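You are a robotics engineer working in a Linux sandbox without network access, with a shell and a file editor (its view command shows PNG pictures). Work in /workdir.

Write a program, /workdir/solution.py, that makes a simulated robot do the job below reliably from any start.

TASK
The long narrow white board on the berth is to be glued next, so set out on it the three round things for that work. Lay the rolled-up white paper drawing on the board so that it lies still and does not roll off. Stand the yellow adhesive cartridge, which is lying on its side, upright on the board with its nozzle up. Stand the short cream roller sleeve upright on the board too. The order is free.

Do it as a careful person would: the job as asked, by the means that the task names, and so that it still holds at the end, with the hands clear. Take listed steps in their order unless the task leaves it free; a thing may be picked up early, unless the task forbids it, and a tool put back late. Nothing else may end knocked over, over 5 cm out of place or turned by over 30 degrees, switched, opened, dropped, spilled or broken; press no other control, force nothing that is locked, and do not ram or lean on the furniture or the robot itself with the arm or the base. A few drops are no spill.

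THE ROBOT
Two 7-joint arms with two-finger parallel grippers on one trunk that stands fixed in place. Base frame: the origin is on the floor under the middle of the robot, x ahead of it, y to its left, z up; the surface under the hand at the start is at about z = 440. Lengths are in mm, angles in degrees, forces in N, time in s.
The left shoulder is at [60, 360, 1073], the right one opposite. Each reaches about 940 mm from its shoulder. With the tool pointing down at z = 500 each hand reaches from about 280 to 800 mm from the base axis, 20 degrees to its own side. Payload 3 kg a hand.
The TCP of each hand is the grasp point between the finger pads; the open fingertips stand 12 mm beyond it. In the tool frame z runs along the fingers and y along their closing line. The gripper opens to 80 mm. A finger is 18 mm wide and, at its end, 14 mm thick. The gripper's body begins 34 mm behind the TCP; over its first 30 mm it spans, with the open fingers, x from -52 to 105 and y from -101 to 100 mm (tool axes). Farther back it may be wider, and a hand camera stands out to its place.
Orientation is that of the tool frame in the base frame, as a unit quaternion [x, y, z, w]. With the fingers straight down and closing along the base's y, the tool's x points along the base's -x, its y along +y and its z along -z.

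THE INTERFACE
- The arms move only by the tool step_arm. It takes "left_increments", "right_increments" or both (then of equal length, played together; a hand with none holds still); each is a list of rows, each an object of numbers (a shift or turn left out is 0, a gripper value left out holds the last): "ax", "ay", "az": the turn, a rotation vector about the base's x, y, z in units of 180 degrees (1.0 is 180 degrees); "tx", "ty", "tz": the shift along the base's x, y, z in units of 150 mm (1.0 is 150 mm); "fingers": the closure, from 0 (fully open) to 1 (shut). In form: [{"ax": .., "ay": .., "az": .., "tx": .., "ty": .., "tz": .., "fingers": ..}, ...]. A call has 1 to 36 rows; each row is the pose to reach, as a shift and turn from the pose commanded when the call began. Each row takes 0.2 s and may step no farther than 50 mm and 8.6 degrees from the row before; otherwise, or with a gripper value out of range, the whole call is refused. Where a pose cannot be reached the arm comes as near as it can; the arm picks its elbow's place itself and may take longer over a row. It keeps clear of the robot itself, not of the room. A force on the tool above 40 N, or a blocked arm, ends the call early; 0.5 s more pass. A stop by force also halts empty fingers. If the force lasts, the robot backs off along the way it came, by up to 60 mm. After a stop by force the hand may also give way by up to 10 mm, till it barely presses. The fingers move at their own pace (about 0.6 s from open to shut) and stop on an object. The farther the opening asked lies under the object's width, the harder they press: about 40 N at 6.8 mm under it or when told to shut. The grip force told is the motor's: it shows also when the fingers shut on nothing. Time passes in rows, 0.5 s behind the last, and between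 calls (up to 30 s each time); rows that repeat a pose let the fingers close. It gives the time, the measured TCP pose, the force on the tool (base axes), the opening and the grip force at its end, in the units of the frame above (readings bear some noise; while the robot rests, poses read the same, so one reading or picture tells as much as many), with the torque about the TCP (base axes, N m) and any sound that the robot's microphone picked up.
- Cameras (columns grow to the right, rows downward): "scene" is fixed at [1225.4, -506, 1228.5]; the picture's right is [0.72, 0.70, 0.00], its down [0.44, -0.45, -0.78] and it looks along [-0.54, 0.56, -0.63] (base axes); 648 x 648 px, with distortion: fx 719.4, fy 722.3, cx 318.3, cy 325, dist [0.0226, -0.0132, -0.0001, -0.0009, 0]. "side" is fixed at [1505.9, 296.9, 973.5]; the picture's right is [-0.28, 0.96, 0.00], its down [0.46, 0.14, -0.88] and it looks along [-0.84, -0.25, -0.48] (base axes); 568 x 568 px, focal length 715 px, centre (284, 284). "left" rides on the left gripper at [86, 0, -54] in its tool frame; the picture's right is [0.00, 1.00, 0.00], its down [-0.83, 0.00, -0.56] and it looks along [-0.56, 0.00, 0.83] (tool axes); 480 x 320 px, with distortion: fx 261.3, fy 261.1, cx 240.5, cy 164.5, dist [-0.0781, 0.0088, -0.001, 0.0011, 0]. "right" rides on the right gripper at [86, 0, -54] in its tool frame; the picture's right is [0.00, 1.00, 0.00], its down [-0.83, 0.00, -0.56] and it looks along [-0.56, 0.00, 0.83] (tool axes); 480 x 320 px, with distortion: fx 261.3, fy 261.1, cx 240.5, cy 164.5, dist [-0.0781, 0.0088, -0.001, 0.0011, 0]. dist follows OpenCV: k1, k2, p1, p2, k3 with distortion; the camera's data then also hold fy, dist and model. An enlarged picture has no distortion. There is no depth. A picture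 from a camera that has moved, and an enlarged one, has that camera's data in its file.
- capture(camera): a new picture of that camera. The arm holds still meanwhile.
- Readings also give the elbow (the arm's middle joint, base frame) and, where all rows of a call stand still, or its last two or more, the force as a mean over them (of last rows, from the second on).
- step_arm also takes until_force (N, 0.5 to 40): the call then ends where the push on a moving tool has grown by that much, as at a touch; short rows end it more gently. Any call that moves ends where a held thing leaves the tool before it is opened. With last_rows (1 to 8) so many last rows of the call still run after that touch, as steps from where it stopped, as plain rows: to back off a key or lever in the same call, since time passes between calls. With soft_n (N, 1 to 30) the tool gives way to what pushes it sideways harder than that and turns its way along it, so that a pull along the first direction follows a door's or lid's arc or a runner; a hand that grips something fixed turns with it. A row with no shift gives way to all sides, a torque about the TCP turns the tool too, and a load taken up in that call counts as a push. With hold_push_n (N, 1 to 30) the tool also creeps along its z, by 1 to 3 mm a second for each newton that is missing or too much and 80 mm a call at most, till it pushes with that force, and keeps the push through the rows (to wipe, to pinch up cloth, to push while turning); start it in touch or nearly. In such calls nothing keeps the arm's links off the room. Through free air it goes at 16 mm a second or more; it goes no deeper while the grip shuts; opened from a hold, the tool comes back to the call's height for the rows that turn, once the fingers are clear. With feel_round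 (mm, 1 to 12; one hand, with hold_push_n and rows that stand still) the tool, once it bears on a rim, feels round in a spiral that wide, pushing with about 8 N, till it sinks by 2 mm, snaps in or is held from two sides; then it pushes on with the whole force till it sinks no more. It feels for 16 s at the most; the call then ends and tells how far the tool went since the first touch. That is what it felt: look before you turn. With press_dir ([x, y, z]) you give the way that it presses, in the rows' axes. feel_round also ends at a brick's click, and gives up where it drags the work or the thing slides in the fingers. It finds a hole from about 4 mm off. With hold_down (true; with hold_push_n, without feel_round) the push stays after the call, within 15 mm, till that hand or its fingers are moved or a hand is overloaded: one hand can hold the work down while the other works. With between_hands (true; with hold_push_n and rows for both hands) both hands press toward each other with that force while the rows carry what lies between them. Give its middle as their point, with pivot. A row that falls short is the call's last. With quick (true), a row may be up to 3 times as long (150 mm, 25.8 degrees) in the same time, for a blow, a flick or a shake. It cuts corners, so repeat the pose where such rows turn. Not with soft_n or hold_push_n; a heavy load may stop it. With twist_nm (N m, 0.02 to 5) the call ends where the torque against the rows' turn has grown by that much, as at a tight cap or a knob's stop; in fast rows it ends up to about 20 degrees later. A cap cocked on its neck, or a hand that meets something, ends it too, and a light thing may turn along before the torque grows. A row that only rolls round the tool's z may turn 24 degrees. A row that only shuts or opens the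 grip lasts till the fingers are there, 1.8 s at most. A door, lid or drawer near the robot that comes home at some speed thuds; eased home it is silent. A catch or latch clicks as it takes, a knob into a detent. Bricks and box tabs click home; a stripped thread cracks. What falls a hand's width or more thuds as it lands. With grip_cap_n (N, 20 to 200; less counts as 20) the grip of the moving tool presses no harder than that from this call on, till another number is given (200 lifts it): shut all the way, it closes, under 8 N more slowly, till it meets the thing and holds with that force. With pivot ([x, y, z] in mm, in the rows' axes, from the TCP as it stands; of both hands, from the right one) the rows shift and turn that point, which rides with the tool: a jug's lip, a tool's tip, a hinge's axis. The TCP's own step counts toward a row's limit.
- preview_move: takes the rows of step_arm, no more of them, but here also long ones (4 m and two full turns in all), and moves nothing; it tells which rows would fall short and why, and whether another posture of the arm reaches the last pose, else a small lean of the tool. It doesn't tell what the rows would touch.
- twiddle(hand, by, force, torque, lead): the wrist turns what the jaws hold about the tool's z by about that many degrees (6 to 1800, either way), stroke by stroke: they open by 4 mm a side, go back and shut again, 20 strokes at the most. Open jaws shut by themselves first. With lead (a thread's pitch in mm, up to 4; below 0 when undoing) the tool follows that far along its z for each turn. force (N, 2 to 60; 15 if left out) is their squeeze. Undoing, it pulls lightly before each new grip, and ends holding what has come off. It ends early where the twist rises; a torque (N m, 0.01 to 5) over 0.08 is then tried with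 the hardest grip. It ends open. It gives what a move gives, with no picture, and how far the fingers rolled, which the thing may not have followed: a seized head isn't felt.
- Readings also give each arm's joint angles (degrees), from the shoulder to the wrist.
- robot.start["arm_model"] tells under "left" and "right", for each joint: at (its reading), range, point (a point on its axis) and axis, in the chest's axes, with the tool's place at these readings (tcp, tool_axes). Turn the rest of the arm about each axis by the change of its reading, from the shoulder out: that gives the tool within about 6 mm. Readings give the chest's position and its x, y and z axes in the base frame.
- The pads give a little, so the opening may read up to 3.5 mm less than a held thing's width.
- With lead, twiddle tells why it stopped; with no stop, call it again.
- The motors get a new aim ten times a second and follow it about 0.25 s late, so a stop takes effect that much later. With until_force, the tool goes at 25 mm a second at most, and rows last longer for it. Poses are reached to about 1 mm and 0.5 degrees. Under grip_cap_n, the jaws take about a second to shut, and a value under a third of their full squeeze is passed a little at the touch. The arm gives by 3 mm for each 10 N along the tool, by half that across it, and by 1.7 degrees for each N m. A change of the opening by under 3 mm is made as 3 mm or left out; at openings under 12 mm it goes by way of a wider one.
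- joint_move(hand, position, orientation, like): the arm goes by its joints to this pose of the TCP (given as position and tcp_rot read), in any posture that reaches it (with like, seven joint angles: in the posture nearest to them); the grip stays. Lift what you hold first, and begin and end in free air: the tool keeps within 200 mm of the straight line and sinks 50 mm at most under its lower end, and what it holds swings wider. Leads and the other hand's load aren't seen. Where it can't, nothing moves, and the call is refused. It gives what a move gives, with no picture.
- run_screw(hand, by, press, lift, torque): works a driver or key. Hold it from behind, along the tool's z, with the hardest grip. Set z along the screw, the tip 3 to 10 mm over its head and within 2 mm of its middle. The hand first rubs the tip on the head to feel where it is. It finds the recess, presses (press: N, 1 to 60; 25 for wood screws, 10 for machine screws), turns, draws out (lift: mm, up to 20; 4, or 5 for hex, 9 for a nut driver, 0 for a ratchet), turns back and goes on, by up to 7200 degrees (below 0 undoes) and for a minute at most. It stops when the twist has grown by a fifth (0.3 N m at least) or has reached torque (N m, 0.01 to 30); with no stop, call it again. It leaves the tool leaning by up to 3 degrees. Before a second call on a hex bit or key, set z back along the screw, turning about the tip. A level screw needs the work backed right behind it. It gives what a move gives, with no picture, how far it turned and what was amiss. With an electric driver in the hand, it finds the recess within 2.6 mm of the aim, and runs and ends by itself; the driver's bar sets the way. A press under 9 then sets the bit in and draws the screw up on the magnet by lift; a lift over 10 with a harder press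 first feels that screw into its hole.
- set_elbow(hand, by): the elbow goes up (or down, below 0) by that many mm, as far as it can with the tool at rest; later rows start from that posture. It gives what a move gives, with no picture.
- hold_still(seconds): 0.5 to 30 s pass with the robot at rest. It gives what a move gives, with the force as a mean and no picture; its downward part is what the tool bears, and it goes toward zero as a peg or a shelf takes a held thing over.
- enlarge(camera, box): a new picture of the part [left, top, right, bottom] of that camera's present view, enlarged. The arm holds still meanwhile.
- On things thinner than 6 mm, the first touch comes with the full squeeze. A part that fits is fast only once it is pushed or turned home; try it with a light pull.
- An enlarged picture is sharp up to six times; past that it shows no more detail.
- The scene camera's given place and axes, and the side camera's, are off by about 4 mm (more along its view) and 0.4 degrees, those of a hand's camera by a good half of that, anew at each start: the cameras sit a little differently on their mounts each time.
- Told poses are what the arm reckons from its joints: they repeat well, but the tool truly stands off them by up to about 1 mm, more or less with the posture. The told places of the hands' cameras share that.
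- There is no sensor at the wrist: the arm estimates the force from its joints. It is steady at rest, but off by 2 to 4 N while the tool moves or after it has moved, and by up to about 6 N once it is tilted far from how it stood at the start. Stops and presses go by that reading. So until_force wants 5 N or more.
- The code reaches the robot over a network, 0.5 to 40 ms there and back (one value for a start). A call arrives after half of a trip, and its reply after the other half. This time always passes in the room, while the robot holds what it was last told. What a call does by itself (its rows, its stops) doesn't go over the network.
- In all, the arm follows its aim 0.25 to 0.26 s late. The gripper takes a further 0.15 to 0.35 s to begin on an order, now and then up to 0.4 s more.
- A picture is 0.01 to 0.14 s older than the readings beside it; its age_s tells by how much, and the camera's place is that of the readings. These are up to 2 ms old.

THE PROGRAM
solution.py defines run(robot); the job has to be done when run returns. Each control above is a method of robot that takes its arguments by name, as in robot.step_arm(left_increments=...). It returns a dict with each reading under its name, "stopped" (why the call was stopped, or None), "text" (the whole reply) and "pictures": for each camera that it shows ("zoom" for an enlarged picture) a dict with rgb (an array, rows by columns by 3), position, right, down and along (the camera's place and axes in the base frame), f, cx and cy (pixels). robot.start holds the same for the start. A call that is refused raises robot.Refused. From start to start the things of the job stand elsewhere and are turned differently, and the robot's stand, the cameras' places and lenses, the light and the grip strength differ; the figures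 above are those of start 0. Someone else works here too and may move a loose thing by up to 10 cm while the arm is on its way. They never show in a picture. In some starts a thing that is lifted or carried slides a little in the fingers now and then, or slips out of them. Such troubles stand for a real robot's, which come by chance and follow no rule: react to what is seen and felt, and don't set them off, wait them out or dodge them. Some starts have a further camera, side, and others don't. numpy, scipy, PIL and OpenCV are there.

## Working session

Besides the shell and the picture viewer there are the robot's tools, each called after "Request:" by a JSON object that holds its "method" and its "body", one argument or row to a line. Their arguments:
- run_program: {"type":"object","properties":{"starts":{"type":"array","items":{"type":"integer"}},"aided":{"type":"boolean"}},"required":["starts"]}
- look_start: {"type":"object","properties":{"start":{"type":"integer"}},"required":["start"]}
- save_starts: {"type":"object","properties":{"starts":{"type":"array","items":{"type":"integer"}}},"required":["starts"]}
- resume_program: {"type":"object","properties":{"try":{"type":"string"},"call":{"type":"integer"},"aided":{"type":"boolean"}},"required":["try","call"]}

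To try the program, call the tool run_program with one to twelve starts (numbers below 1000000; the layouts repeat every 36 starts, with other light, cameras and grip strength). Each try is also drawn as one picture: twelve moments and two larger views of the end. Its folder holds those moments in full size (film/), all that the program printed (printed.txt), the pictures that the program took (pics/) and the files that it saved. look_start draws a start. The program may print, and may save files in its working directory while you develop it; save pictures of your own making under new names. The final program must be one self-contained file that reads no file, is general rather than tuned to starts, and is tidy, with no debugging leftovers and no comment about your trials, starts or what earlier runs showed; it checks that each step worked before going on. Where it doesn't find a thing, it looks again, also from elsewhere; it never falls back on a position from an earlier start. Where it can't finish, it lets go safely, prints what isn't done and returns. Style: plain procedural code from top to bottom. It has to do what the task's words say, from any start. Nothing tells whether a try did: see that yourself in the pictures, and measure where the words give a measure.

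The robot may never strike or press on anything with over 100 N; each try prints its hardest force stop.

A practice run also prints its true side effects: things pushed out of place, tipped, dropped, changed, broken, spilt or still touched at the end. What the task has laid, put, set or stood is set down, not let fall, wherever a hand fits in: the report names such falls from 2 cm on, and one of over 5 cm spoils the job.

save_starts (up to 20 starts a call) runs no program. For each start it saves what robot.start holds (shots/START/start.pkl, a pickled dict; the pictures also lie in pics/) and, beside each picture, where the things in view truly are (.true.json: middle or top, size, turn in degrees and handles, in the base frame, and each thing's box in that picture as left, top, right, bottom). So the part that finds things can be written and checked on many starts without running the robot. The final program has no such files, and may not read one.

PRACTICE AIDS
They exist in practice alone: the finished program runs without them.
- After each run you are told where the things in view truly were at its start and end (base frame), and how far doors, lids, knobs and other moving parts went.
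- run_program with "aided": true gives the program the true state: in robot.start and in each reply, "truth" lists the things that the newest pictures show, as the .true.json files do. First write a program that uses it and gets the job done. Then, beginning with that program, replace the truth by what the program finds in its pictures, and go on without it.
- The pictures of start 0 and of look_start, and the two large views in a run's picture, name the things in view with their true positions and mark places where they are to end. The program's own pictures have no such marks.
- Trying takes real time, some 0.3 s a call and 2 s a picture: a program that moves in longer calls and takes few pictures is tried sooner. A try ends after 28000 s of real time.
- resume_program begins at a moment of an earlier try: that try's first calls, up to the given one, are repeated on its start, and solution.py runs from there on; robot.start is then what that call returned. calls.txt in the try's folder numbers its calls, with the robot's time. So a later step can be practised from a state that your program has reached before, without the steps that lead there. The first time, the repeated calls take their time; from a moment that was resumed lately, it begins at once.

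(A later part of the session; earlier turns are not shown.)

View /workdir/out/a.jpg

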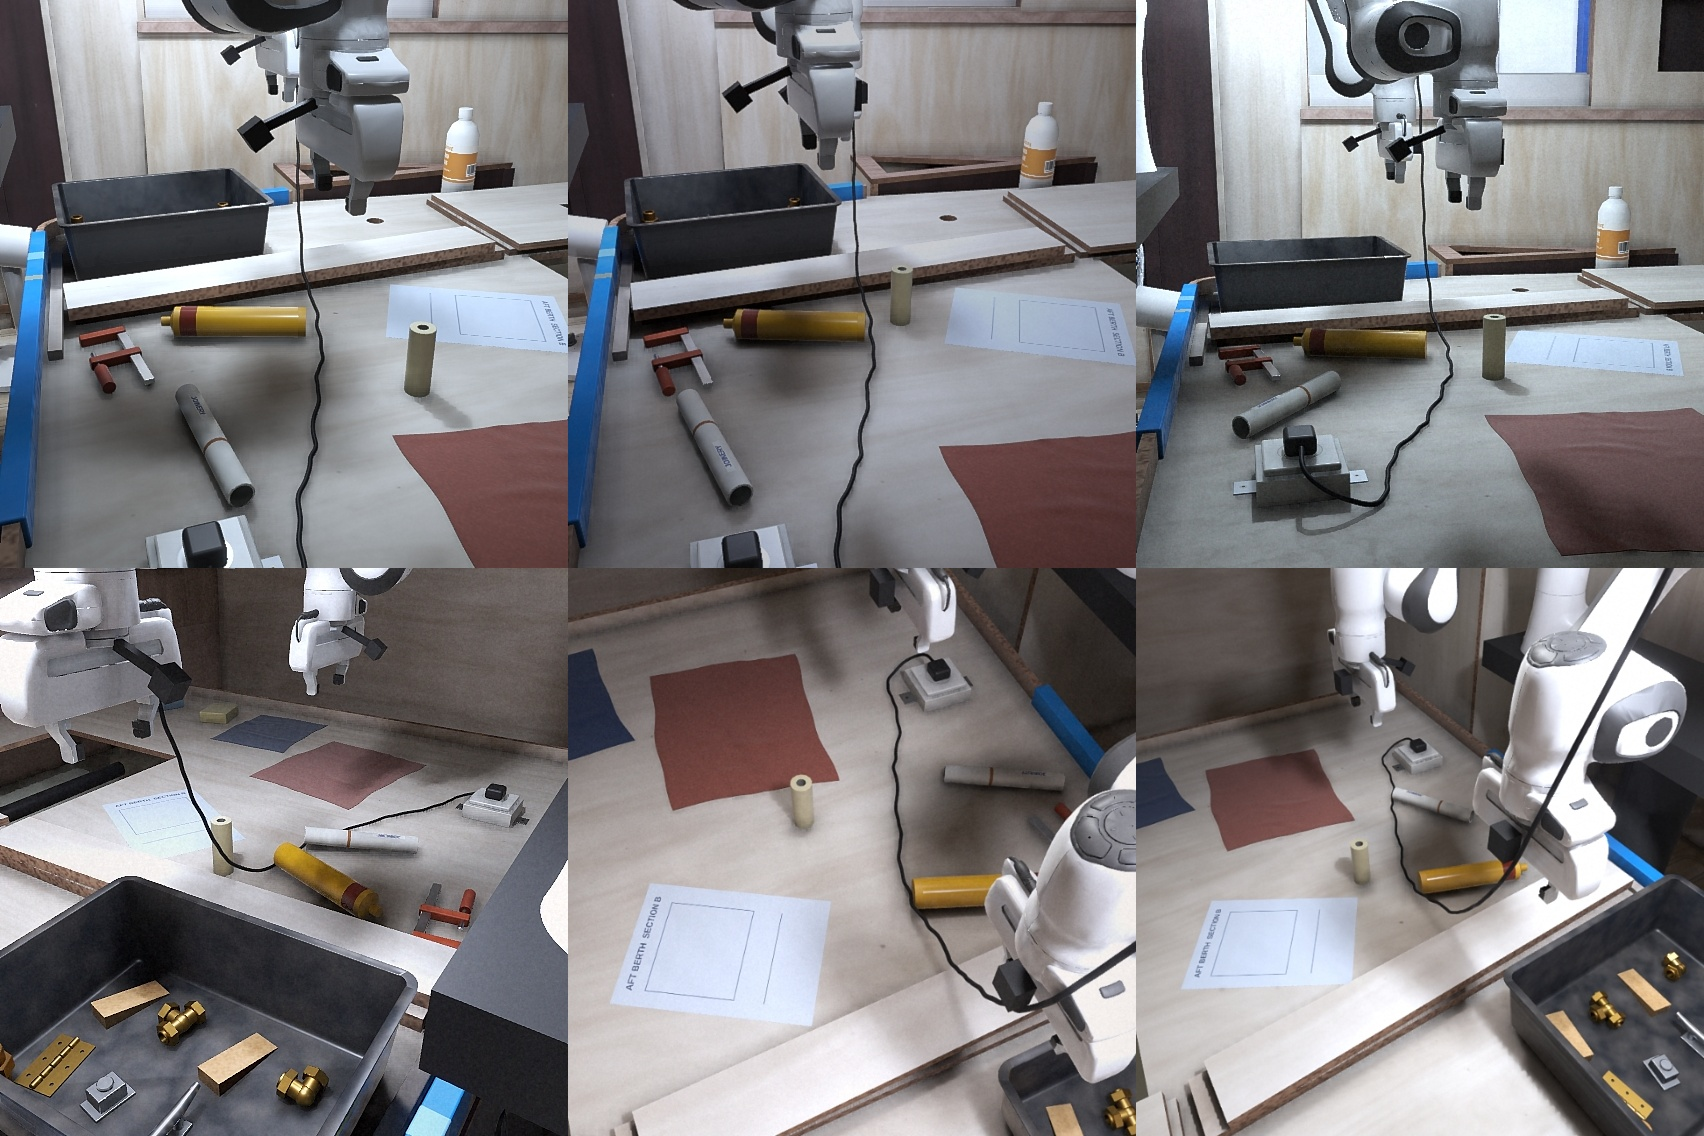

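```bash
cd /workdir; cat > solution.py <<'E'
import numpy as np, pickle
def run(robot):
    def show(r): print({k:v for k,v in r.items() if k not in('pictures','truth','text')}, list(r.get('pictures',{})), '\nTEXT',r['text'][:900])
    s=robot.start
    print([m for m in dir(robot) if not m.startswith('_')])
    p=np.array(s['left_position']); tgt=np.array([400,p[1],p[2]])
    n=10
    r=robot.step_arm(left_increments=[dict(zip(('tx','ty','tz'),(tgt-p)*(i+1)/n/150)) for i in range(n)]); show(r)
    r=robot.hold_still(seconds=3); show(r)
    out=[]
    for c in ('scene','side','left','right'):
        r=robot.capture(camera=c); out.append(r)
    show(r)
    r=robot.enlarge(camera='scene',box=[100,250,300,450]); show(r); print({k:v for k,v in r['pictures']['zoom'].items() if k!='rgb'}, r['pictures']['zoom']['rgb'].shape)
    r=robot.enlarge(camera='right',box=[140,0,340,200]); print({k:v for k,v in r['pictures']['zoom'].items() if k!='rgb'}, r['pictures']['zoom']['rgb'].shape)
    r=robot.enlarge(camera='right',box=[0,0,480,320]); print({k:v for k,v in r['pictures']['zoom'].items() if k!='rgb'}, r['pictures']['zoom']['rgb'].shape)
    r=robot.preview_move(right_increments=[dict(tx=0,ty=1.5,tz=-1),dict(tx=2,ty=2.5,tz=-1),dict(tx=-1,ty=1,tz=-1,ay=0.4)]); print(r)
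    r=robot.preview_move(right_increments=[dict(tx=0,ty=1.5,tz=-1)]); print(r)
    pickle.dump(out,open('caps.pkl','wb'))
E
```

```text
(no output)
```

Request:
{"method": "run_program", "body": {
  "starts": [0],
  "aided": true
}}

```text
start 0: the program ran to its end; ended at 6 s after 11 calls; force stops 0; side effects: none; picture: runs/005_start0/film.png
truly, at the start (base frame, mm): roller sleeve middle [666.0, -151.0, 490.0], turned 59.0 degrees; lining board middle [650.0, 186.0, 473.0], turned -86.0 degrees; rolled joinery drawing middle [514.0, -199.0, 466.0], turned 145.0 degrees; bonding adhesive cartridge middle [488.0, 20.0, 463.0], turned -108.0 degrees; work light cord middle [585.0, 75.0, 799.0]; lining board middle [670.0, 198.0, 451.0], turned -88.0 degrees; work light plug middle [350.0, -450.0, 482.0], turned 0.0 degrees; oak wedge middle [560.0, 390.0, 454.0], turned -103.0 degrees; parts crate middle [430.0, 445.0, 502.0], turned -87.0 degrees; small clamp middle [298.0, -14.0, 449.0], turned -80.0 degrees; brass hinge middle [560.0, 505.0, 447.0], turned -79.0 degrees; oak wedge middle [390.0, 390.0, 454.0], turned -99.0 degrees; dust cloth middle [750.0, -501.0, 441.0], its own corners [[616.0, -297.0, 441.0], [578.0, -658.0, 441.0], [876.0, -698.0, 441.0], [913.0, -337.0, 442.0]], 100% lying open; bronze union middle [590.0, 555.0, 469.0], turned -90.0 degrees; door catch middle [475.0, 505.0, 455.0], turned -99.0 degrees
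truly, at the end (base frame, mm): roller sleeve middle [666.0, -151.0, 490.0], turned 59.0 degrees; lining board middle [650.0, 186.0, 473.0], turned -86.0 degrees; rolled joinery drawing middle [508.0, -196.0, 469.0], turned 145.0 degrees; bonding adhesive cartridge middle [488.0, 20.0, 463.0], turned -108.0 degrees; work light cord middle [558.0, 74.0, 796.0]; work light plug middle [350.0, -450.0, 482.0], turned 0.0 degrees; parts crate middle [430.0, 445.0, 502.0], turned -87.0 degrees; brass tee middle [483.0, 389.0, 459.0], turned -95.0 degrees; brass elbow middle [310.0, 385.0, 460.0], turned -89.0 degrees; oak wedge middle [390.0, 390.0, 454.0], turned -99.0 degrees; trim batten middle [212.0, 230.0, 449.0], turned -90.0 degrees; oak wedge middle [560.0, 390.0, 454.0], turned -103.0 degrees; deck cleat middle [390.0, 505.0, 460.0], turned -87.0 degrees; small clamp middle [298.0, -14.0, 449.0], turned -80.0 degrees; door catch middle [475.0, 505.0, 455.0], turned -99.0 degrees; dust cloth middle [750.0, -501.0, 441.0], its own corners [[616.0, -297.0, 441.0], [578.0, -658.0, 441.0], [876.0, -698.0, 441.0], [913.0, -337.0, 442.0]], 100% lying open
tre': [666.0, -151.0, 490.0], 'size': [36.0, 36.0, 100.0], 'yaw': 59.0, 'tilt': 0, 'foot_top_z': [440.0, 540.0]}, {'name': 'lining board', 'centre': [650.0, 186.0, 473.0], 'size': [105.0, 840.0, 22.0], 'yaw': -86.0, 'tilt': 0, 'foot_top_z': [462.0, 484.0]}, {'name': 'rolled joinery drawing', 'centre': [508.0, -196.0, 469.0], 'size': [210.0, 32.0, 32.0], 'yaw': 145.0, 'tilt': 7, 'foot_top_z': [439.0, 498.0]}, {'name': 'bonding adhesive cartridge', 'centre': [488.0, 20.0, 463.0], 'size': [48.0, 48.0, 232.0], 'yaw': -108.0, 'tilt': 90, 'foot_top_z': [434.0, 493.0]}, {'name': 'work light cord', 'centre': [558.0, 74.0, 796.0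], 'corners': [[570.0, 443.0, 1596.0], [570.0, 443.0, 1596.0], [353.0, -516.0, 481.0], [422.0, -524.0, 446.0]], 'top_z': 1596.0}, {'name': 'work light plug', 'centre': [350.0, -450.0, 482.0], 'size': [36.0, 40.0, 43.0], 'yaw': 0.0, 'tilt': 0, 'foot_top_z': [460.0, 503.0]}, {'name': 'parts crate', 'centre': [430.0, 445.0, 502.0], 'size': [300.0, 400.0, 125.0], 'yaw': -87.0, 'tilt': 0, 'foot_top_z': [440.0, 565.0]}, {'name': 'brass tee', 'centre': [483.0, 389.0, 459.0], 'size': [60.0, 43.0, 30.0], 'yaw': -95.0, 'tilt': 0, 'foot_top_z': [444.0, 474.0]}, {'name': 'brass elbow', 'centre': [310.0, 385.0, 460.0], 'size': [46.0, 46.0, 31.0], 'yaw': -89.0, 'tilt': 0, 'foot_top_z': [444.0, 475.0]}, {'name': 'oak wedge', 'centre': [390.0, 390.0, 454.0], 'size': [90.0, 34.0, 20.0], 'yaw': -99.0, 'tilt': 0, 'foot_top_z': [444.0, 464.0]}, {'name': 'trim batten', 'centre': [212.0, 230.0, 449.0], 'size': [420.0, 22.0, 18.0], 'yaw': -90.0, 'tilt': 0, 'foot_top_z': [440.0, 458.0]}, {'name': 'oak wedge', 'centre': [560.0, 390.0, 454.0], 'size': [90.0, 34.0, 20.0], 'yaw': -103.0, 'tilt': 0, 'foot_top_z': [444.0, 464.0]}, {'name': 'deck cleat', 'centre': [390.0, 505.0, 460.0], 'size': [100.0, 24.0, 32.0], 'yaw': -87.0, 'tilt': 0, 'foot_top_z': [444.0, 476.0]}, {'name': 'small clamp', 'centre': [298.0, -14.0, 449.0], 'size': [170.0, 76.0, 19.0], 'yaw': -80.0, 'tilt': 0, 'foot_top_z': [440.0, 459.0]}, {'name': 'door catch', 'centre': [475.0, 505.0, 455.0], 'size': [50.0, 32.0, 22.0], 'yaw': -99.0, 'tilt': 0, 'foot_top_z': [444.0, 466.0]}, {'name': 'dust cloth', 'centre': [750.0, -501.0, 441.0], 'corners': [[913.0, -337.0, 442.0], [616.0, -297.0, 441.0], [578.0, -658.0, 441.0], [876.0, -698.0, 441.0]], 'top_z': 443.0, 'own_corners': [[616.0, -297.0, 441.0], [578.0, -658.0, 441.0], [876.0, -698.0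, 441.0], [913.0, -337.0, 442.0]], 'lies_open': 1.0}], 'pictures': {}}
```

```bash
cd /workdir; ls runs/005_start0 runs/005_start0/*/; python3 - <<'E'
import re
t=open('runs/005_start0/printed.txt').read()
t=re.sub(r"'truth': \[.*?\], 'pictures'","'pictures'",t)
for l in t.split('\n'): print(l[:1100])
E
cat runs/005_start0/calls.txt | cut -c1-200
```

```text
runs/005_start0:
calls.txt
caps.pkl
film
film.png
pics
printed.txt
solution.py

runs/005_start0/film/:
00_0s.png
01_0s.png
02_6s.png
03_6s.png
04_6s.png
05_6s.png
06_6s.png
07_6s.png
08_6s.png
09_6s.png
10_6s.png
11_6s.png

runs/005_start0/pics/:
000_left.json
000_left.png
000_right.json
000_right.png
000_scene.json
000_scene.png
000_side.json
000_side.png
004_scene.json
004_scene.png
005_side.json
005_side.png
006_left.json
006_left.png
007_right.json
007_right.png
008_zoom.json
008_zoom.png
009_zoom.json
009_zoom.png
010_zoom.json
010_zoom.png
['Refused', 'start']
{'stopped': None, 't': 2.6, 'left_position': [400.3, 256.1, 791.6], 'left_tcp_rot': [-0.001, 1.0, -0.001, 0.002], 'left_contact_force': [-1.1, 1.3, -0.3], 'left_wrist_torque': [-0.17, -0.14, 0.05], 'left_gripper_width': 80.0, 'left_grip_force': 0.1, 'left_joint angles': [14.9, 10.3, 1.5, 162.6, -2.2, 6.9, 18.7], 'left_elbow': [192.2, 323.0, 1369.2], 'right_position': [534.1, -230.5, 703.8], 'right_tcp_rot': [0.0, 1.0, 0.0, 0.0], 'right_contact_force': [-1.1, -0.7, 0.1], 'right_wrist_torque': [0.07, -0.14, -0.03], 'right_gripper_width': 80.0, 'right_grip_force': 0.1, 'right_joint angles': [17.2, 37.1, -1.2, 133.0, 4.3, 9.9, 12.0], 'right_elbow': [305.9, -285.9, 1274.9], "left joints allow a turn about the tool's z of": [280.0, -150.0], 'chest position': [0.1, 0.1, 1072.9], 'chest axes': [[1.0, 0.0, -0.0001], [0.0, 1.0, 0.0], [0.0001, 0.0, 1.0]]} [] 
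TEXT t: 2.6
left_position: [400.3, 256.1, 791.6]
left_tcp_rot: [-0.001, 1.0, -0.001, 0.002]
left_contact_force: [-1.1, 1.3, -0.3]
left_wrist_torque: [-0.17, -0.14, 0.05]
left_gripper_width: 80.0
left_grip_force: 0.1
left_joint angles: [14.9, 10.3, 1.5, 162.6, -2.2, 6.9, 18.7]
left_elbow: [192.2, 323.0, 1369.2]
right_position: [534.1, -230.5, 703.8]
right_tcp_rot: [0.0, 1.0, 0.0, 0.0]
right_contact_force: [-1.1, -0.7, 0.1]
right_wrist_torque: [0.07, -0.14, -0.03]
right_gripper_width: 80.0
right_grip_force: 0.1
right_joint angles: [17.2, 37.1, -1.2, 133.0, 4.3, 9.9, 12.0]
right_elbow: [305.9, -285.9, 1274.9]
left joints allow a turn about the tool's z of: [280.0, -150.0]
chest position: [0.1, 0.1, 1072.9]
chest axes: [[1.0, 0.0, -0.0001], [0.0, 1.0, 0.0], [0.0001, 0.0, 1.0]]
{'stopped': None, 't': 6.1, 'left_position': [400.3, 256.2, 791.5], 'left_tcp_rot': [0.0, 1.0, 0.0, 0.0], 'left_contact_force': [-1.2, 1.3, -0.1], 'left_mean force': [-1.24, 1.29, -0.1], 'left_wrist_torque': [-0.16, -0.14, 0.05], 'left_gripper_width': 80.0, 'left_grip_force': 0.0, 'left_joint angles': [14.8, 10.3, 1.6, 162.5, -2.1, 7.2, 18.5], 'left_elbow': [192.8, 322.8, 1369.1], 'right_position': [534.0, -230.5, 703.9], 'right_tcp_rot': [0.0, 1.0, 0.0, 0.0], 'right_contact_force': [-1.2, -0.8, 0.1], 'right_mean force': [-1.18, -0.78, 0.13], 'right_wrist_torque': [0.08, -0.14, -0.05], 'right_gripper_width': 80.0, 'right_grip_force': 0.0, 'right_joint angles': [17.3, 37.1, -1.2, 133.0, 4.3, 9.9, 12.0], 'right_elbow': [305.9, -285.9, 1274.9], 'chest position': [-0.0, 0.1, 1072.9], 'chest axes': [[1.0, 0.0, 0.0], [0.0, 1.0, 0.0], [0.0, 0.0, 1.0]]} [] 
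TEXT t: 6.1
left_position: [400.3, 256.2, 791.5]
left_tcp_rot: [0.0, 1.0, 0.0, 0.0]
left_contact_force: [-1.2, 1.3, -0.1]
left_mean force: [-1.24, 1.29, -0.1]
left_wrist_torque: [-0.16, -0.14, 0.05]
left_gripper_width: 80.0
left_grip_force: 0.0
left_joint angles: [14.8, 10.3, 1.6, 162.5, -2.1, 7.2, 18.5]
left_elbow: [192.8, 322.8, 1369.1]
right_position: [534.0, -230.5, 703.9]
right_tcp_rot: [0.0, 1.0, 0.0, 0.0]
right_contact_force: [-1.2, -0.8, 0.1]
right_mean force: [-1.18, -0.78, 0.13]
right_wrist_torque: [0.08, -0.14, -0.05]
right_gripper_width: 80.0
right_grip_force: 0.0
right_joint angles: [17.3, 37.1, -1.2, 133.0, 4.3, 9.9, 12.0]
right_elbow: [305.9, -285.9, 1274.9]
chest position: [-0.0, 0.1, 1072.9]
chest axes: [[1.0, 0.0, 0.0], [0.0, 1.0, 0.0], [0.0, 0.0, 1.0]]
{'stopped': None, 'taken': ''} ['right'] 
TEXT taken
{'stopped': None, '3.25 times; it has an f, cx and cy of its own': ''} ['zoom'] 
TEXT 3.25 times; it has an f, cx and cy of its own
{'position': array([1225.4, -506. , 1228.5]), 'right': array([0.7174, 0.6967, 0.    ]), 'down': array([ 0.4364, -0.4494, -0.7794]), 'along': array([-0.543 ,  0.5592, -0.6265]), 'f': 2337.4, 'cx': 707.2, 'cy': 243.1, 'age_s': 0.096} (648, 648, 3)
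{'position': array([ 448. , -231. ,  757.8]), 'right': array([5.0e-04, 1.0e+00, 1.2e-03]), 'down': array([ 0.8274, -0.0011,  0.5616]), 'along': array([ 5.616e-01,  8.000e-04, -8.274e-01]), 'f': 402.2, 'cx': 241.2, 'cy': 264.4, 'age_s': 0.087} (320, 480, 3)
{'position': array([ 448. , -231. ,  757.8]), 'right': array([5.0e-04, 1.0e+00, 1.2e-03]), 'down': array([ 0.8274, -0.0011,  0.5616]), 'along': array([ 5.616e-01,  8.000e-04, -8.274e-01]), 'f': 235.0, 'cx': 241.7, 'cy': 163.9, 'age_s': 0.073} (320, 480, 3)
{'stopped': None, 'text': 'right hand would fall short: row 2, 3 (row 2: joint 2 at its end (1 is at the shoulder); short by 189.0 mm and 0.0 degrees; another posture of the arm reaches the last pose)', 'right hand would fall short': 'row 2, 3 (row 2: joint 2 at its end (1 is at the shoulder); short by 189.0 mm and 0.0 degrees; another posture of the arm reaches the last pose)', 'pictures': {}}
{'stopped': None, 'text': 'every row is in reach', 'every row is in reach': '', 'pictures': {}}

1 2.6 s step_arm
2 6.1 s hold_still
3 6.1 s capture
4 6.1 s capture
5 6.1 s capture
6 6.2 s capture
7 6.2 s enlarge
8 6.2 s enlarge
9 6.2 s enlarge
10 6.2 s preview_move
11 6.2 s preview_move
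```

```bash
cd /workdir; cat > dev/cam.py <<'E'
import numpy as np, cv2, pickle
def project(cam,P):
    d=np.asarray(P,float)-cam['position']
    z=d@cam['along']; x=d@cam['right']/z; y=d@cam['down']/z
    if cam.get('dist') is not None:
        k1,k2,p1,p2,k3=cam['dist']; r=x*x+y*y; g=1+r*(k1+r*(k2+r*k3))
        x,y=x*g+2*p1*x*y+p2*(r+2*x*x), y*g+p1*(r+2*y*y)+2*p2*x*y
    return np.stack([cam['f']*x+cam['cx'],cam.get('fy',cam['f'])*y+cam['cy']],-1),z
E
python3 - <<'E'
import sys; sys.path.insert(0,'dev')
from cam import *
caps=pickle.load(open('runs/005_start0/caps.pkl','rb'))
cams=[list(c['pictures'].values())[0] for c in caps]
g=np.stack(np.meshgrid(np.arange(500,700,3),np.arange(-400,450,3),np.arange(445,1000,3),indexing='ij'),-1).reshape(-1,3)
seen=np.zeros(len(g),int);dark=np.zeros(len(g),int)
for c in cams:
    gr=c['rgb'].max(2); bg=cv2.morphologyEx(gr,cv2.MORPH_CLOSE,np.ones((17,17),np.uint8))
    m=cv2.dilate(((gr<0.6*bg)|(gr<45)).astype(np.uint8),np.ones((7,7),np.uint8))
    uv,z=project(c,g); h,w=m.shape
    ok=(z>0)&(uv[:,0]>=0)&(uv[:,0]<w-1)&(uv[:,1]>=0)&(uv[:,1]<h-1)
    seen+=ok; i=uv[ok].round().astype(int); dark[ok]+=m[i[:,1],i[:,0]]
P=g[(dark==seen)&(seen>=3)]
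for y in range(-400,450,30):
    q=P[(P[:,1]>=y)&(P[:,1]<y+6)]
    if len(q): print(y,len(q),np.median(q,0),q[:,2].min(),q[:,2].max())
# shelf overlay
ims=[]
for s,c in((7,'scene'),(11,'scene'),(5,'side')):
    d=pickle.load(open(f'shots/{s}/start.pkl','rb'))['pictures'][c]
    im=d['rgb'][:,:,::-1].copy()
    for x,col in((150,(0,0,255)),(200,(0,255,0))):
      for z in (740,680):
        uv,_=project(d,np.array([[x,y,z] for y in range(-500,501,50)]))
        for u in uv: cv2.circle(im,tuple(int(v) for v in u),2,col,-1)
    ims.append(cv2.resize(im,(648,648)))
cv2.imwrite('out/a.jpg',np.hstack(ims))
E
```

```text
-340 55 [ 512. -337.  454.] 445 646
-310 49 [ 524. -307.  451.] 445 457
-280 84 [ 536.  -278.5  457. ] 445 709
-250 40 [ 551. -247.  448.] 445 454
-220 97 [ 518. -220.  466.] 445 727
-190 306 [ 533. -187.  694.] 628 724
-160 500 [ 569. -160.  670.] 445 724
-130 505 [ 578. -127.  661.] 445 709
-100 247 [ 566. -100.  646.] 445 697
-70 97 [590. -67. 616.] 445 682
-40 76 [558.5 -37.  562. ] 445 628
-10 112 [551.   -8.5 574. ] 448 643
20 148 [521.  23. 577.] 454 613
50 436 [662.  53. 586.] 469 688
80 861 [653.  83. 640.] 484 703
110 2347 [611. 113. 664.] 505 727
140 2071 [560. 140. 688.] 532 751
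170 1307 [575. 173. 667.] 571 763
200 1129 [590. 203. 661.] 622 760
230 712 [596. 230. 703.] 658 760
260 212 [662. 260. 640.] 625 757
290 211 [539. 293. 667.] 628 757
320 3543 [590. 320. 520.] 445 751
350 2511 [593. 353. 517.] 445 763
380 2690 [581. 383. 529.] 445 685
410 1447 [608. 410. 493.] 445 601
```

View /workdir/out/a.jpg

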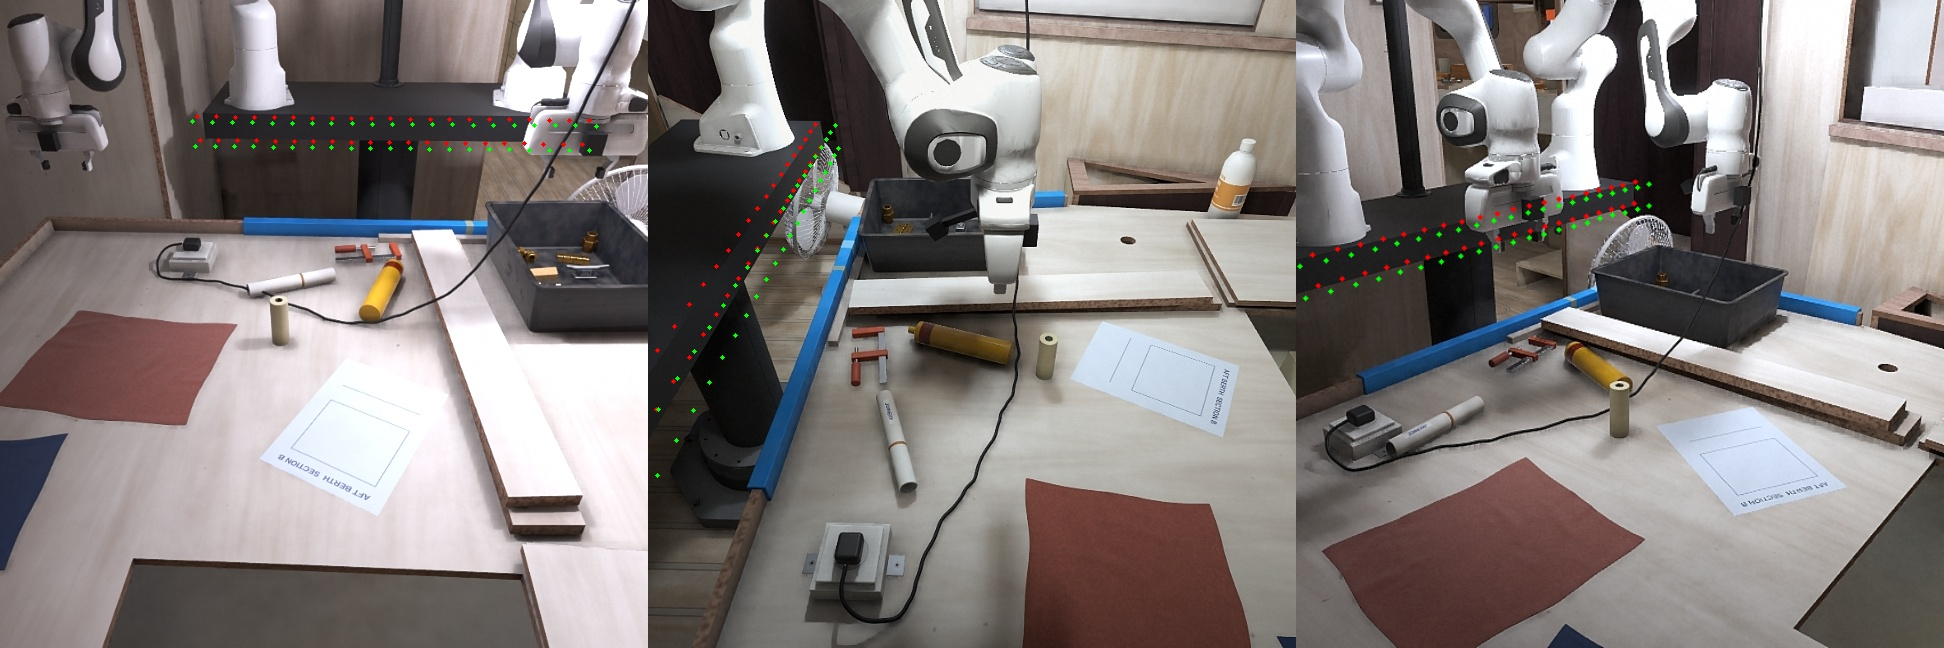

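```bash
cd /workdir; cat > solution.py <<'E'
import numpy as np, pickle
from scipy.spatial.transform import Rotation as Rot
DOWN=np.diag([-1.,1,-1])
def tool(yaw,tilt): return (Rot.from_euler('z',yaw,degrees=True)*Rot.from_euler('y',tilt,degrees=True)).as_matrix()@DOWN
def run(robot):
    st={'r':robot.start}
    out=[]
    def pose(h): return np.array(st['r'][h+'_position']),Rot.from_quat(st['r'][h+'_tcp_rot']).as_matrix()
    def go(h,p,R):
        p0,R0=pose(h); w=Rot.from_matrix(R@R0.T).as_rotvec(degrees=True); d=np.array(p)-p0
        n=int(max(np.linalg.norm(d)/40,np.linalg.norm(w)/8))+1
        rows=[dict(zip(('tx','ty','tz','ax','ay','az'),np.r_[d/150,w/180]*(i+1)/n)) for i in range(n)]
        pv=robot.preview_move(**{h+'_increments':rows})
        if 'every row' not in pv['text']: print(h,p,pv['text'])
        st['r']=robot.step_arm(**{h+'_increments':rows})
        print(h,np.round(p),st['r'][h+'_position'],st['r'][h+'_joint angles'],st['r']['stopped'])
    def cap(c,tag,box=None):
        r=robot.capture(camera=c) if box is None else robot.enlarge(camera=c,box=box)
        pic=list(r['pictures'].values())[0]
        out.append(dict(tag=tag,cam=c,pic=pic,truth=r.get('truth'),state={k:v for k,v in st['r'].items() if k not in('pictures','truth','text','arm_model')}))
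        return r.get('truth')
    go('left',[380,300,800],DOWN)
    cap('left','L0')
    go('left',[380,300,830],tool(0,30)); cap('left','L1')
    go('right',[420,-400,800],tool(0,30)); cap('right','R0')
    T=cap('scene','S')
    if 'side' in robot.start['pictures']: cap('side','D')
    go('left',[350,480,850],tool(0,0)) if robot.start['left_position'][1]<400 else None
    go('right',[420,-100,800],tool(0,30)); cap('right','R1')
    go('right',[620,-150,800],tool(0,25)); T=T+cap('right','R2')
    for k in ('rolled','cartridge','sleeve'):
        t=[t for t in T if k in t['name']][-1]; c=np.array(t['centre'])
        if c[1]>200: continue
        yaw=0 if k=='sleeve' else t['yaw'] if k=='rolled' else t['yaw']+90
        yaw=(yaw+90)%180-90
        go('right',[max(c[0],350),c[1],c[2]+150+(40 if k=='sleeve' else 0)],tool(yaw,0)); cap('right',k)
    pickle.dump(out,open('caps.pkl','wb'))
    print('DONE'+' '*3000)
E
```

```text
(no output)
```

Request:
{"method": "run_program", "body": {
  "starts": [49,9,17],
  "aided": true
}}

```text
start 49: the program ran to its end; ended at 13 s after 20 calls; force stops 1, the hardest at 40 N; side effects: none; picture: runs/006_start49/film.png
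truly, at the start (base frame, mm): roller sleeve middle [525.0, 511.0, 490.0], turned -34.0 degrees; lining board middle [399.0, 591.0, 473.0], turned -41.0 degrees; rolled joinery drawing middle [467.0, 27.0, 456.0], turned 128.0 degrees; bonding adhesive cartridge middle [402.0, 359.0, 463.0], turned -63.0 degrees; work light cord middle [414.0, 447.0, 795.0]; work light plug middle [636.0, -71.0, 482.0], turned 45.0 degrees; lining board middle [404.0, 614.0, 451.0], turned -42.0 degrees; drawing sheet middle [735.0, 608.0, 440.0], its own corners [[563.0, 665.0, 440.0], [624.0, 464.0, 440.0], [908.0, 551.0, 440.0], [847.0, 752.0, 440.0]], 100% lying open; oak wedge middle [191.0, 672.0, 454.0], turned -58.0 degrees; dust cloth middle [955.0, 176.0, 441.0], its own corners [[716.0, 225.0, 441.0], [945.0, -56.0, 441.0], [1183.0, 126.0, 441.0], [955.0, 408.0, 442.0]], 100% lying open; brass tee middle [137.0, 617.0, 459.0], turned -50.0 degrees
truly, at the end (base frame, mm): roller sleeve middle [525.0, 511.0, 490.0], turned -34.0 degrees; lining board middle [399.0, 591.0, 473.0], turned -41.0 degrees; rolled joinery drawing middle [467.0, 27.0, 456.0], turned 128.0 degrees; bonding adhesive cartridge middle [402.0, 359.0, 463.0], turned -63.0 degrees; work light cord middle [414.0, 447.0, 795.0]; work light plug middle [636.0, -71.0, 482.0], turned 45.0 degrees; small clamp middle [291.0, 201.0, 449.0], turned -35.0 degrees

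start 9: the program ran to its end; ended at 19 s after 28 calls; force stops 0; side effects: none; picture: runs/006_start9/film.png
truly, at the start (base frame, mm): roller sleeve middle [735.0, -238.0, 490.0], turned -172.0 degrees; lining board middle [700.0, 136.0, 473.0], turned -86.0 degrees; rolled joinery drawing middle [260.0, -338.0, 456.0], turned 90.0 degrees; bonding adhesive cartridge middle [538.0, -30.0, 463.0], turned -108.0 degrees; work light cord middle [626.0, 25.0, 796.0]; lining board middle [720.0, 148.0, 451.0], turned -88.0 degrees; oak wedge middle [610.0, 340.0, 454.0], turned -103.0 degrees; parts crate middle [480.0, 395.0, 502.0], turned -87.0 degrees; oak wedge middle [440.0, 340.0, 454.0], turned -99.0 degrees; brass hinge middle [610.0, 455.0, 447.0], turned -79.0 degrees; door catch middle [525.0, 455.0, 455.0], turned -99.0 degrees; work light plug middle [400.0, -500.0, 482.0], turned 0.0 degrees; deck cleat middle [440.0, 455.0, 460.0], turned -87.0 degrees; small clamp middle [348.0, -64.0, 449.0], turned -80.0 degrees
truly, at the end (base frame, mm): roller sleeve middle [735.0, -238.0, 490.0], turned -172.0 degrees; lining board middle [700.0, 136.0, 473.0], turned -86.0 degrees; rolled joinery drawing middle [260.0, -338.0, 456.0], turned 90.0 degrees; bonding adhesive cartridge middle [538.0, -30.0, 463.0], turned -108.0 degrees; work light cord middle [600.0, 31.0, 794.0]; drawing sheet middle [950.0, -90.0, 440.0], its own corners [[868.0, 72.0, 440.0], [770.0, -113.0, 440.0], [1032.0, -253.0, 440.0], [1130.0, -67.0, 440.0]], 100% lying open; bronze union middle [308.0, 507.0, 469.0], turned -90.0 degrees; deck cleat middle [440.0, 455.0, 460.0], turned -87.0 degrees; dust cloth middle [800.0, -551.0, 441.0], its own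 corners [[666.0, -347.0, 441.0], [628.0, -708.0, 441.0], [926.0, -748.0, 441.0], [963.0, -387.0, 442.0]], 100% lying open; parts crate middle [480.0, 395.0, 502.0], turned -87.0 degrees; brass hinge middle [355.0, 455.0, 447.0], turned -102.0 degrees; brass elbow middle [360.0, 335.0, 460.0], turned -89.0 degrees; oak wedge middle [440.0, 340.0, 454.0], turned -99.0 degrees; door catch middle [525.0, 455.0, 455.0], turned -99.0 degrees; lining board middle [720.0, 148.0, 451.0], turned -88.0 degrees

start 17: the program ran to its end; ended at 17 s after 28 calls; force stops 0; side effects: none; picture: runs/006_start17/film.png
truly, at the start (base frame, mm): roller sleeve middle [677.0, 59.0, 490.0], turned 26.0 degrees; lining board middle [650.0, 186.0, 473.0], turned -86.0 degrees; rolled joinery drawing middle [510.0, -143.0, 464.0], turned 31.0 degrees; bonding adhesive cartridge middle [488.0, 20.0, 463.0], turned -108.0 degrees; work light cord middle [557.0, 75.0, 795.0]; oak wedge middle [560.0, 390.0, 454.0], turned -103.0 degrees; brass tee middle [483.0, 389.0, 459.0], turned -95.0 degrees; parts crate middle [430.0, 445.0, 502.0], turned -87.0 degrees; brass hinge middle [560.0, 505.0, 447.0], turned -79.0 degrees; bronze union middle [590.0, 555.0, 469.0], turned -90.0 degrees; door catch middle [475.0, 505.0, 455.0], turned -99.0 degrees; oak wedge middle [390.0, 390.0, 454.0], turned -99.0 degrees; lining board middle [670.0, 198.0, 451.0], turned -88.0 degrees; deck cleat middle [390.0, 505.0, 460.0], turned -87.0 degrees; brass elbow middle [310.0, 385.0, 460.0], turned -89.0 degrees; drawing sheet middle [900.0, -40.0, 440.0], its own corners [[818.0, 122.0, 440.0], [720.0, -63.0, 440.0], [982.0, -203.0, 440.0], [1080.0, -17.0, 440.0]],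 100% lying open
truly, at the end (base frame, mm): roller sleeve middle [677.0, 59.0, 490.0], turned 26.0 degrees; lining board middle [650.0, 186.0, 473.0], turned -86.0 degrees; rolled joinery drawing middle [509.0, -143.0, 463.0], turned 30.0 degrees; bonding adhesive cartridge middle [488.0, 20.0, 463.0], turned -108.0 degrees; work light cord middle [553.0, 78.0, 794.0]; lining board middle [670.0, 198.0, 451.0], turned -88.0 degrees; drawing sheet middle [900.0, -40.0, 440.0], its own corners [[818.0, 122.0, 440.0], [720.0, -63.0, 440.0], [982.0, -203.0, 440.0], [1080.0, -17.0, 440.0]], 100% lying open; parts crate middle [430.0, 445.0, 502.0], turned -87.0 degrees; deck cleat middle [390.0, 505.0, 460.0], turned -87.0 degrees; bronze union middle [258.0, 557.0, 469.0], turned -90.0 degrees; brass elbow middle [310.0, 385.0, 460.0], turned -89.0 degrees; brass hinge middle [305.0, 505.0, 447.0], turned -102.0 degrees; oak wedge middle [390.0, 390.0, 454.0], turned -99.0 degrees; door catch middle [475.0, 505.0, 455.0], turned -99.0 degrees; brass tee middle [483.0, 389.0, 459.0], turned -95.0 degrees; oak wedge middle [560.0, 390.0, 454.0], turned -103.0 degrees
```

```bash
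cd /workdir; for s in 49 9 17; do cut -c1-250 runs/006_start$s/printed.txt | sed 's/ *$//'; done; python3 - <<'E'
import pickle,numpy as np,cv2
rows=[]
for s in (9,17,49):
    C=pickle.load(open(f'runs/006_start{s}/caps.pkl','rb'))
    ims=[c['pic']['rgb'][:,:,::-1].copy() for c in C if c['cam'] in('left','right')]
    while len(ims)<8: ims.append(ims[0]*0)
    rows+= [np.hstack(ims[:4]),np.hstack(ims[4:8])]
cv2.imwrite('out/a.jpg',np.vstack(rows))
E
```

```text
left [380 300 800] [380.5, 300.6, 800.1] [13.1, 5.7, -2.0, 167.9, 1.9, 6.4, 9.1] None
left [380 300 830] [380.3, 299.8, 830.0] [10.0, 7.9, -1.2, 149.1, 5.7, 52.7, 4.2] None
right [ 420 -400  800] [470.9, -271.9, 780.8] [9.3, 22.7, 1.7, 135.9, 4.1, 43.2, 6.2] stopped in row 12 (right hand): the force on the tool passed its limit at 40 N (the readings are from after the stop); the commanded pose is now the measured one
right [ 420 -100  800] [419.5, -98.8, 800.0] [19.2, 25.3, 11.6, 128.3, 12.5, 53.7, 21.4] None
right [ 620 -150  800] [620.3, -150.6, 799.5] [14.0, 43.6, 5.0, 93.1, 4.8, 67.4, 15.4] None
right [467.  27. 606.] [467.0, 27.2, 606.3] [51.5, 58.4, -5.3, 109.2, 19.8, 13.0, 81.3] None
DONE
left [380 300 800] [379.1, 299.9, 800.0] [12.4, 5.5, -1.2, 168.3, 1.5, 5.9, 9.6] None
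left [380 300 830] [381.0, 300.2, 830.4] [9.3, 8.1, -0.6, 148.8, 5.5, 53.1, 4.4] None
right [ 420 -400  800] [419.5, -399.8, 800.7] [1.9, 17.0, -6.8, 141.7, -0.8, 51.1, -4.5] None
left [350 480 850] [349.6, 479.9, 850.4] [-7.1, -9.7, -18.5, 171.5, -9.4, 18.0, -16.5] None
right [ 420 -100  800] [419.9, -99.8, 800.0] [20.1, 25.2, 10.7, 128.3, 12.9, 53.9, 20.6] None
right [ 620 -150  800] [619.7, -150.9, 799.7] [14.8, 43.4, 4.2, 93.5, 5.3, 67.1, 15.3] None
right [ 350. -338.  606.] [350.1, -337.6, 605.8] [-15.1, 58.3, 22.1, 149.6, 38.1, -31.7, 53.3] None
right [538. -30. 613.] [538.0, -30.6, 613.1] [45.7, 59.2, -8.5, 105.1, 25.2, 18.0, 34.8] None
right [ 735. -238.  680.] [735.4, -236.8, 680.3] [18.2, 60.7, -8.8, 85.5, 13.9, 35.0, 2.5] None
DONE
left [380 300 800] [379.6, 300.7, 800.3] [11.9, 5.5, -1.2, 168.2, 0.8, 6.3, 10.0] None
left [380 300 830] [379.8, 299.6, 829.7] [9.0, 7.9, -0.2, 149.2, 5.7, 52.6, 4.3] None
right [ 420 -400  800] [419.7, -400.4, 800.2] [1.5, 17.2, -6.6, 141.5, -0.5, 51.2, -4.6] None
left [350 480 850] [351.1, 479.2, 850.3] [-7.3, -9.4, -17.8, 171.0, -9.8, 18.6, -15.7] None
right [ 420 -100  800] [420.5, -99.4, 799.3] [20.0, 25.3, 10.8, 128.1, 12.6, 53.9, 20.8] None
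right [ 620 -150  800] [619.3, -150.6, 800.3] [14.6, 43.4, 4.3, 93.3, 5.3, 67.4, 15.4] None
right [ 509. -143.  613.] [508.9, -142.9, 613.3] [23.7, 52.9, 0.5, 123.2, -9.0, 3.6, 3.0] None
right [488.  20. 613.] [488.3, 19.5, 613.0] [47.8, 57.9, -4.5, 107.8, 15.9, 15.1, 48.6] None
right [677.  59. 680.] [677.4, 58.7, 679.8] [37.2, 71.3, -4.5, 63.3, 6.2, 45.5, 31.2] None
DONE
```

View /workdir/out/a.jpg

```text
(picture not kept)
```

```bash
cd /workdir
python3 - <<'E'
import sys; sys.path.insert(0,'dev')
from cam import *
for s in (9,17,49):
  C=pickle.load(open(f'runs/006_start{s}/caps.pkl','rb'))
  g=np.stack(np.meshgrid(np.arange(200,800,5),np.arange(-300,800,5),np.arange(445,900,5),indexing='ij'),-1).reshape(-1,3)
  seen=np.zeros(len(g),int);dark=np.zeros(len(g),int)
  for c in C:
    p=c['pic']; gr=p['rgb'].max(2); bg=cv2.morphologyEx(gr,cv2.MORPH_CLOSE,np.ones((17,17),np.uint8))
    m=cv2.dilate(((gr<0.6*bg)&(gr<110)).astype(np.uint8),np.ones((5,5),np.uint8))
    val=bg>60
    if c['cam'] in('left','right'): val[228:,:170]=0; val[228:,335:]=0
    uv,z=project(p,g); h,w=m.shape
    ok=(z>0)&(uv[:,0]>=0)&(uv[:,0]<w-1)&(uv[:,1]>=0)&(uv[:,1]<h-1)&(np.linalg.norm(g-p['position'],axis=1)<z*1.6)
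    i=uv[ok].round().astype(int); seen[ok]+=val[i[:,1],i[:,0]]; dark[ok]+=m[i[:,1],i[:,0]]&val[i[:,1],i[:,0]]
  P=g[(dark>=seen-(seen>4))&(dark>=3)].astype(float)
  c0,a={9:((700,136),4),17:((650,186),4),49:((399,591),49)}[s]; a=np.radians(a)
  P[:,:2]=(P[:,:2]-c0)@np.array([[np.cos(a),-np.sin(a)],[np.sin(a),np.cos(a)]])
  print(s,len(P)); P=P[abs(P[:,0]+70)<50]
  print([ (y,len(q),int(np.median(q[:,0])),int(np.median(q[:,2]))) for y in range(-250,200,25) for q in [P[(abs(P[:,1]-y)<5)]] if len(q)])
# rail: triangulate by overlay
C=pickle.load(open('runs/006_start9/caps.pkl','rb'))
ims=[]
for c in C:
    if c['tag'] in('R0','rolled','S','D'):
        p=c['pic']; im=cv2.resize(p['rgb'][:,:,::-1],None,fx=4,fy=4,interpolation=cv2.INTER_CUBIC)
        for x,z,col in((244,440,(0,255,0)),(244,470,(0,255,255)),(244,490,(0,0,255))):
            uv,_=project(p,np.array([[x,y,z] for y in range(-460,-200,20)]))
            for u in uv: cv2.circle(im,tuple(int((v+.5)*4) for v in u),2,col,-1)
        u,_=project(p,np.array([250,-370,460])); u=np.clip((u*4).astype(int)-[240,280],0,np.array(im.shape[1::-1])-[480,560])
        ims.append(im[u[1]:u[1]+560,u[0]:u[0]+480])
cv2.imwrite('out/a.jpg',np.hstack(ims))
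E
```

```text
9 10174
[(-250, 35, -92, 575), (-225, 20, -80, 472), (-175, 16, -62, 465), (-150, 20, -65, 475), (-125, 44, -66, 490), (-100, 63, -52, 535), (-75, 86, -55, 495), (-50, 23, -68, 525), (-25, 12, -74, 550), (75, 17, -89, 505), (100, 3, -118, 575), (125, 9, -81, 645), (150, 2, -24, 455), (175, 2, -27, 450)]
17 3873
[(-250, 15, -72, 455), (-225, 1, -35, 715), (-150, 18, -65, 460), (-125, 19, -68, 475), (-100, 26, -72, 490), (-75, 20, -65, 505), (-50, 13, -63, 525), (-25, 2, -61, 560), (25, 31, -53, 650), (50, 35, -56, 705), (75, 48, -70, 535), (100, 7, -98, 735), (125, 17, -91, 460)]
49 2634
[(-250, 8, -38, 445), (-225, 15, -33, 450), (-200, 17, -35, 460), (-150, 4, -45, 482), (-125, 21, -51, 490), (-100, 19, -49, 500), (-75, 29, -51, 525), (-50, 32, -48, 540), (-25, 19, -54, 575), (0, 31, -57, 620), (25, 2, -58, 647), (100, 19, -56, 575)]
```

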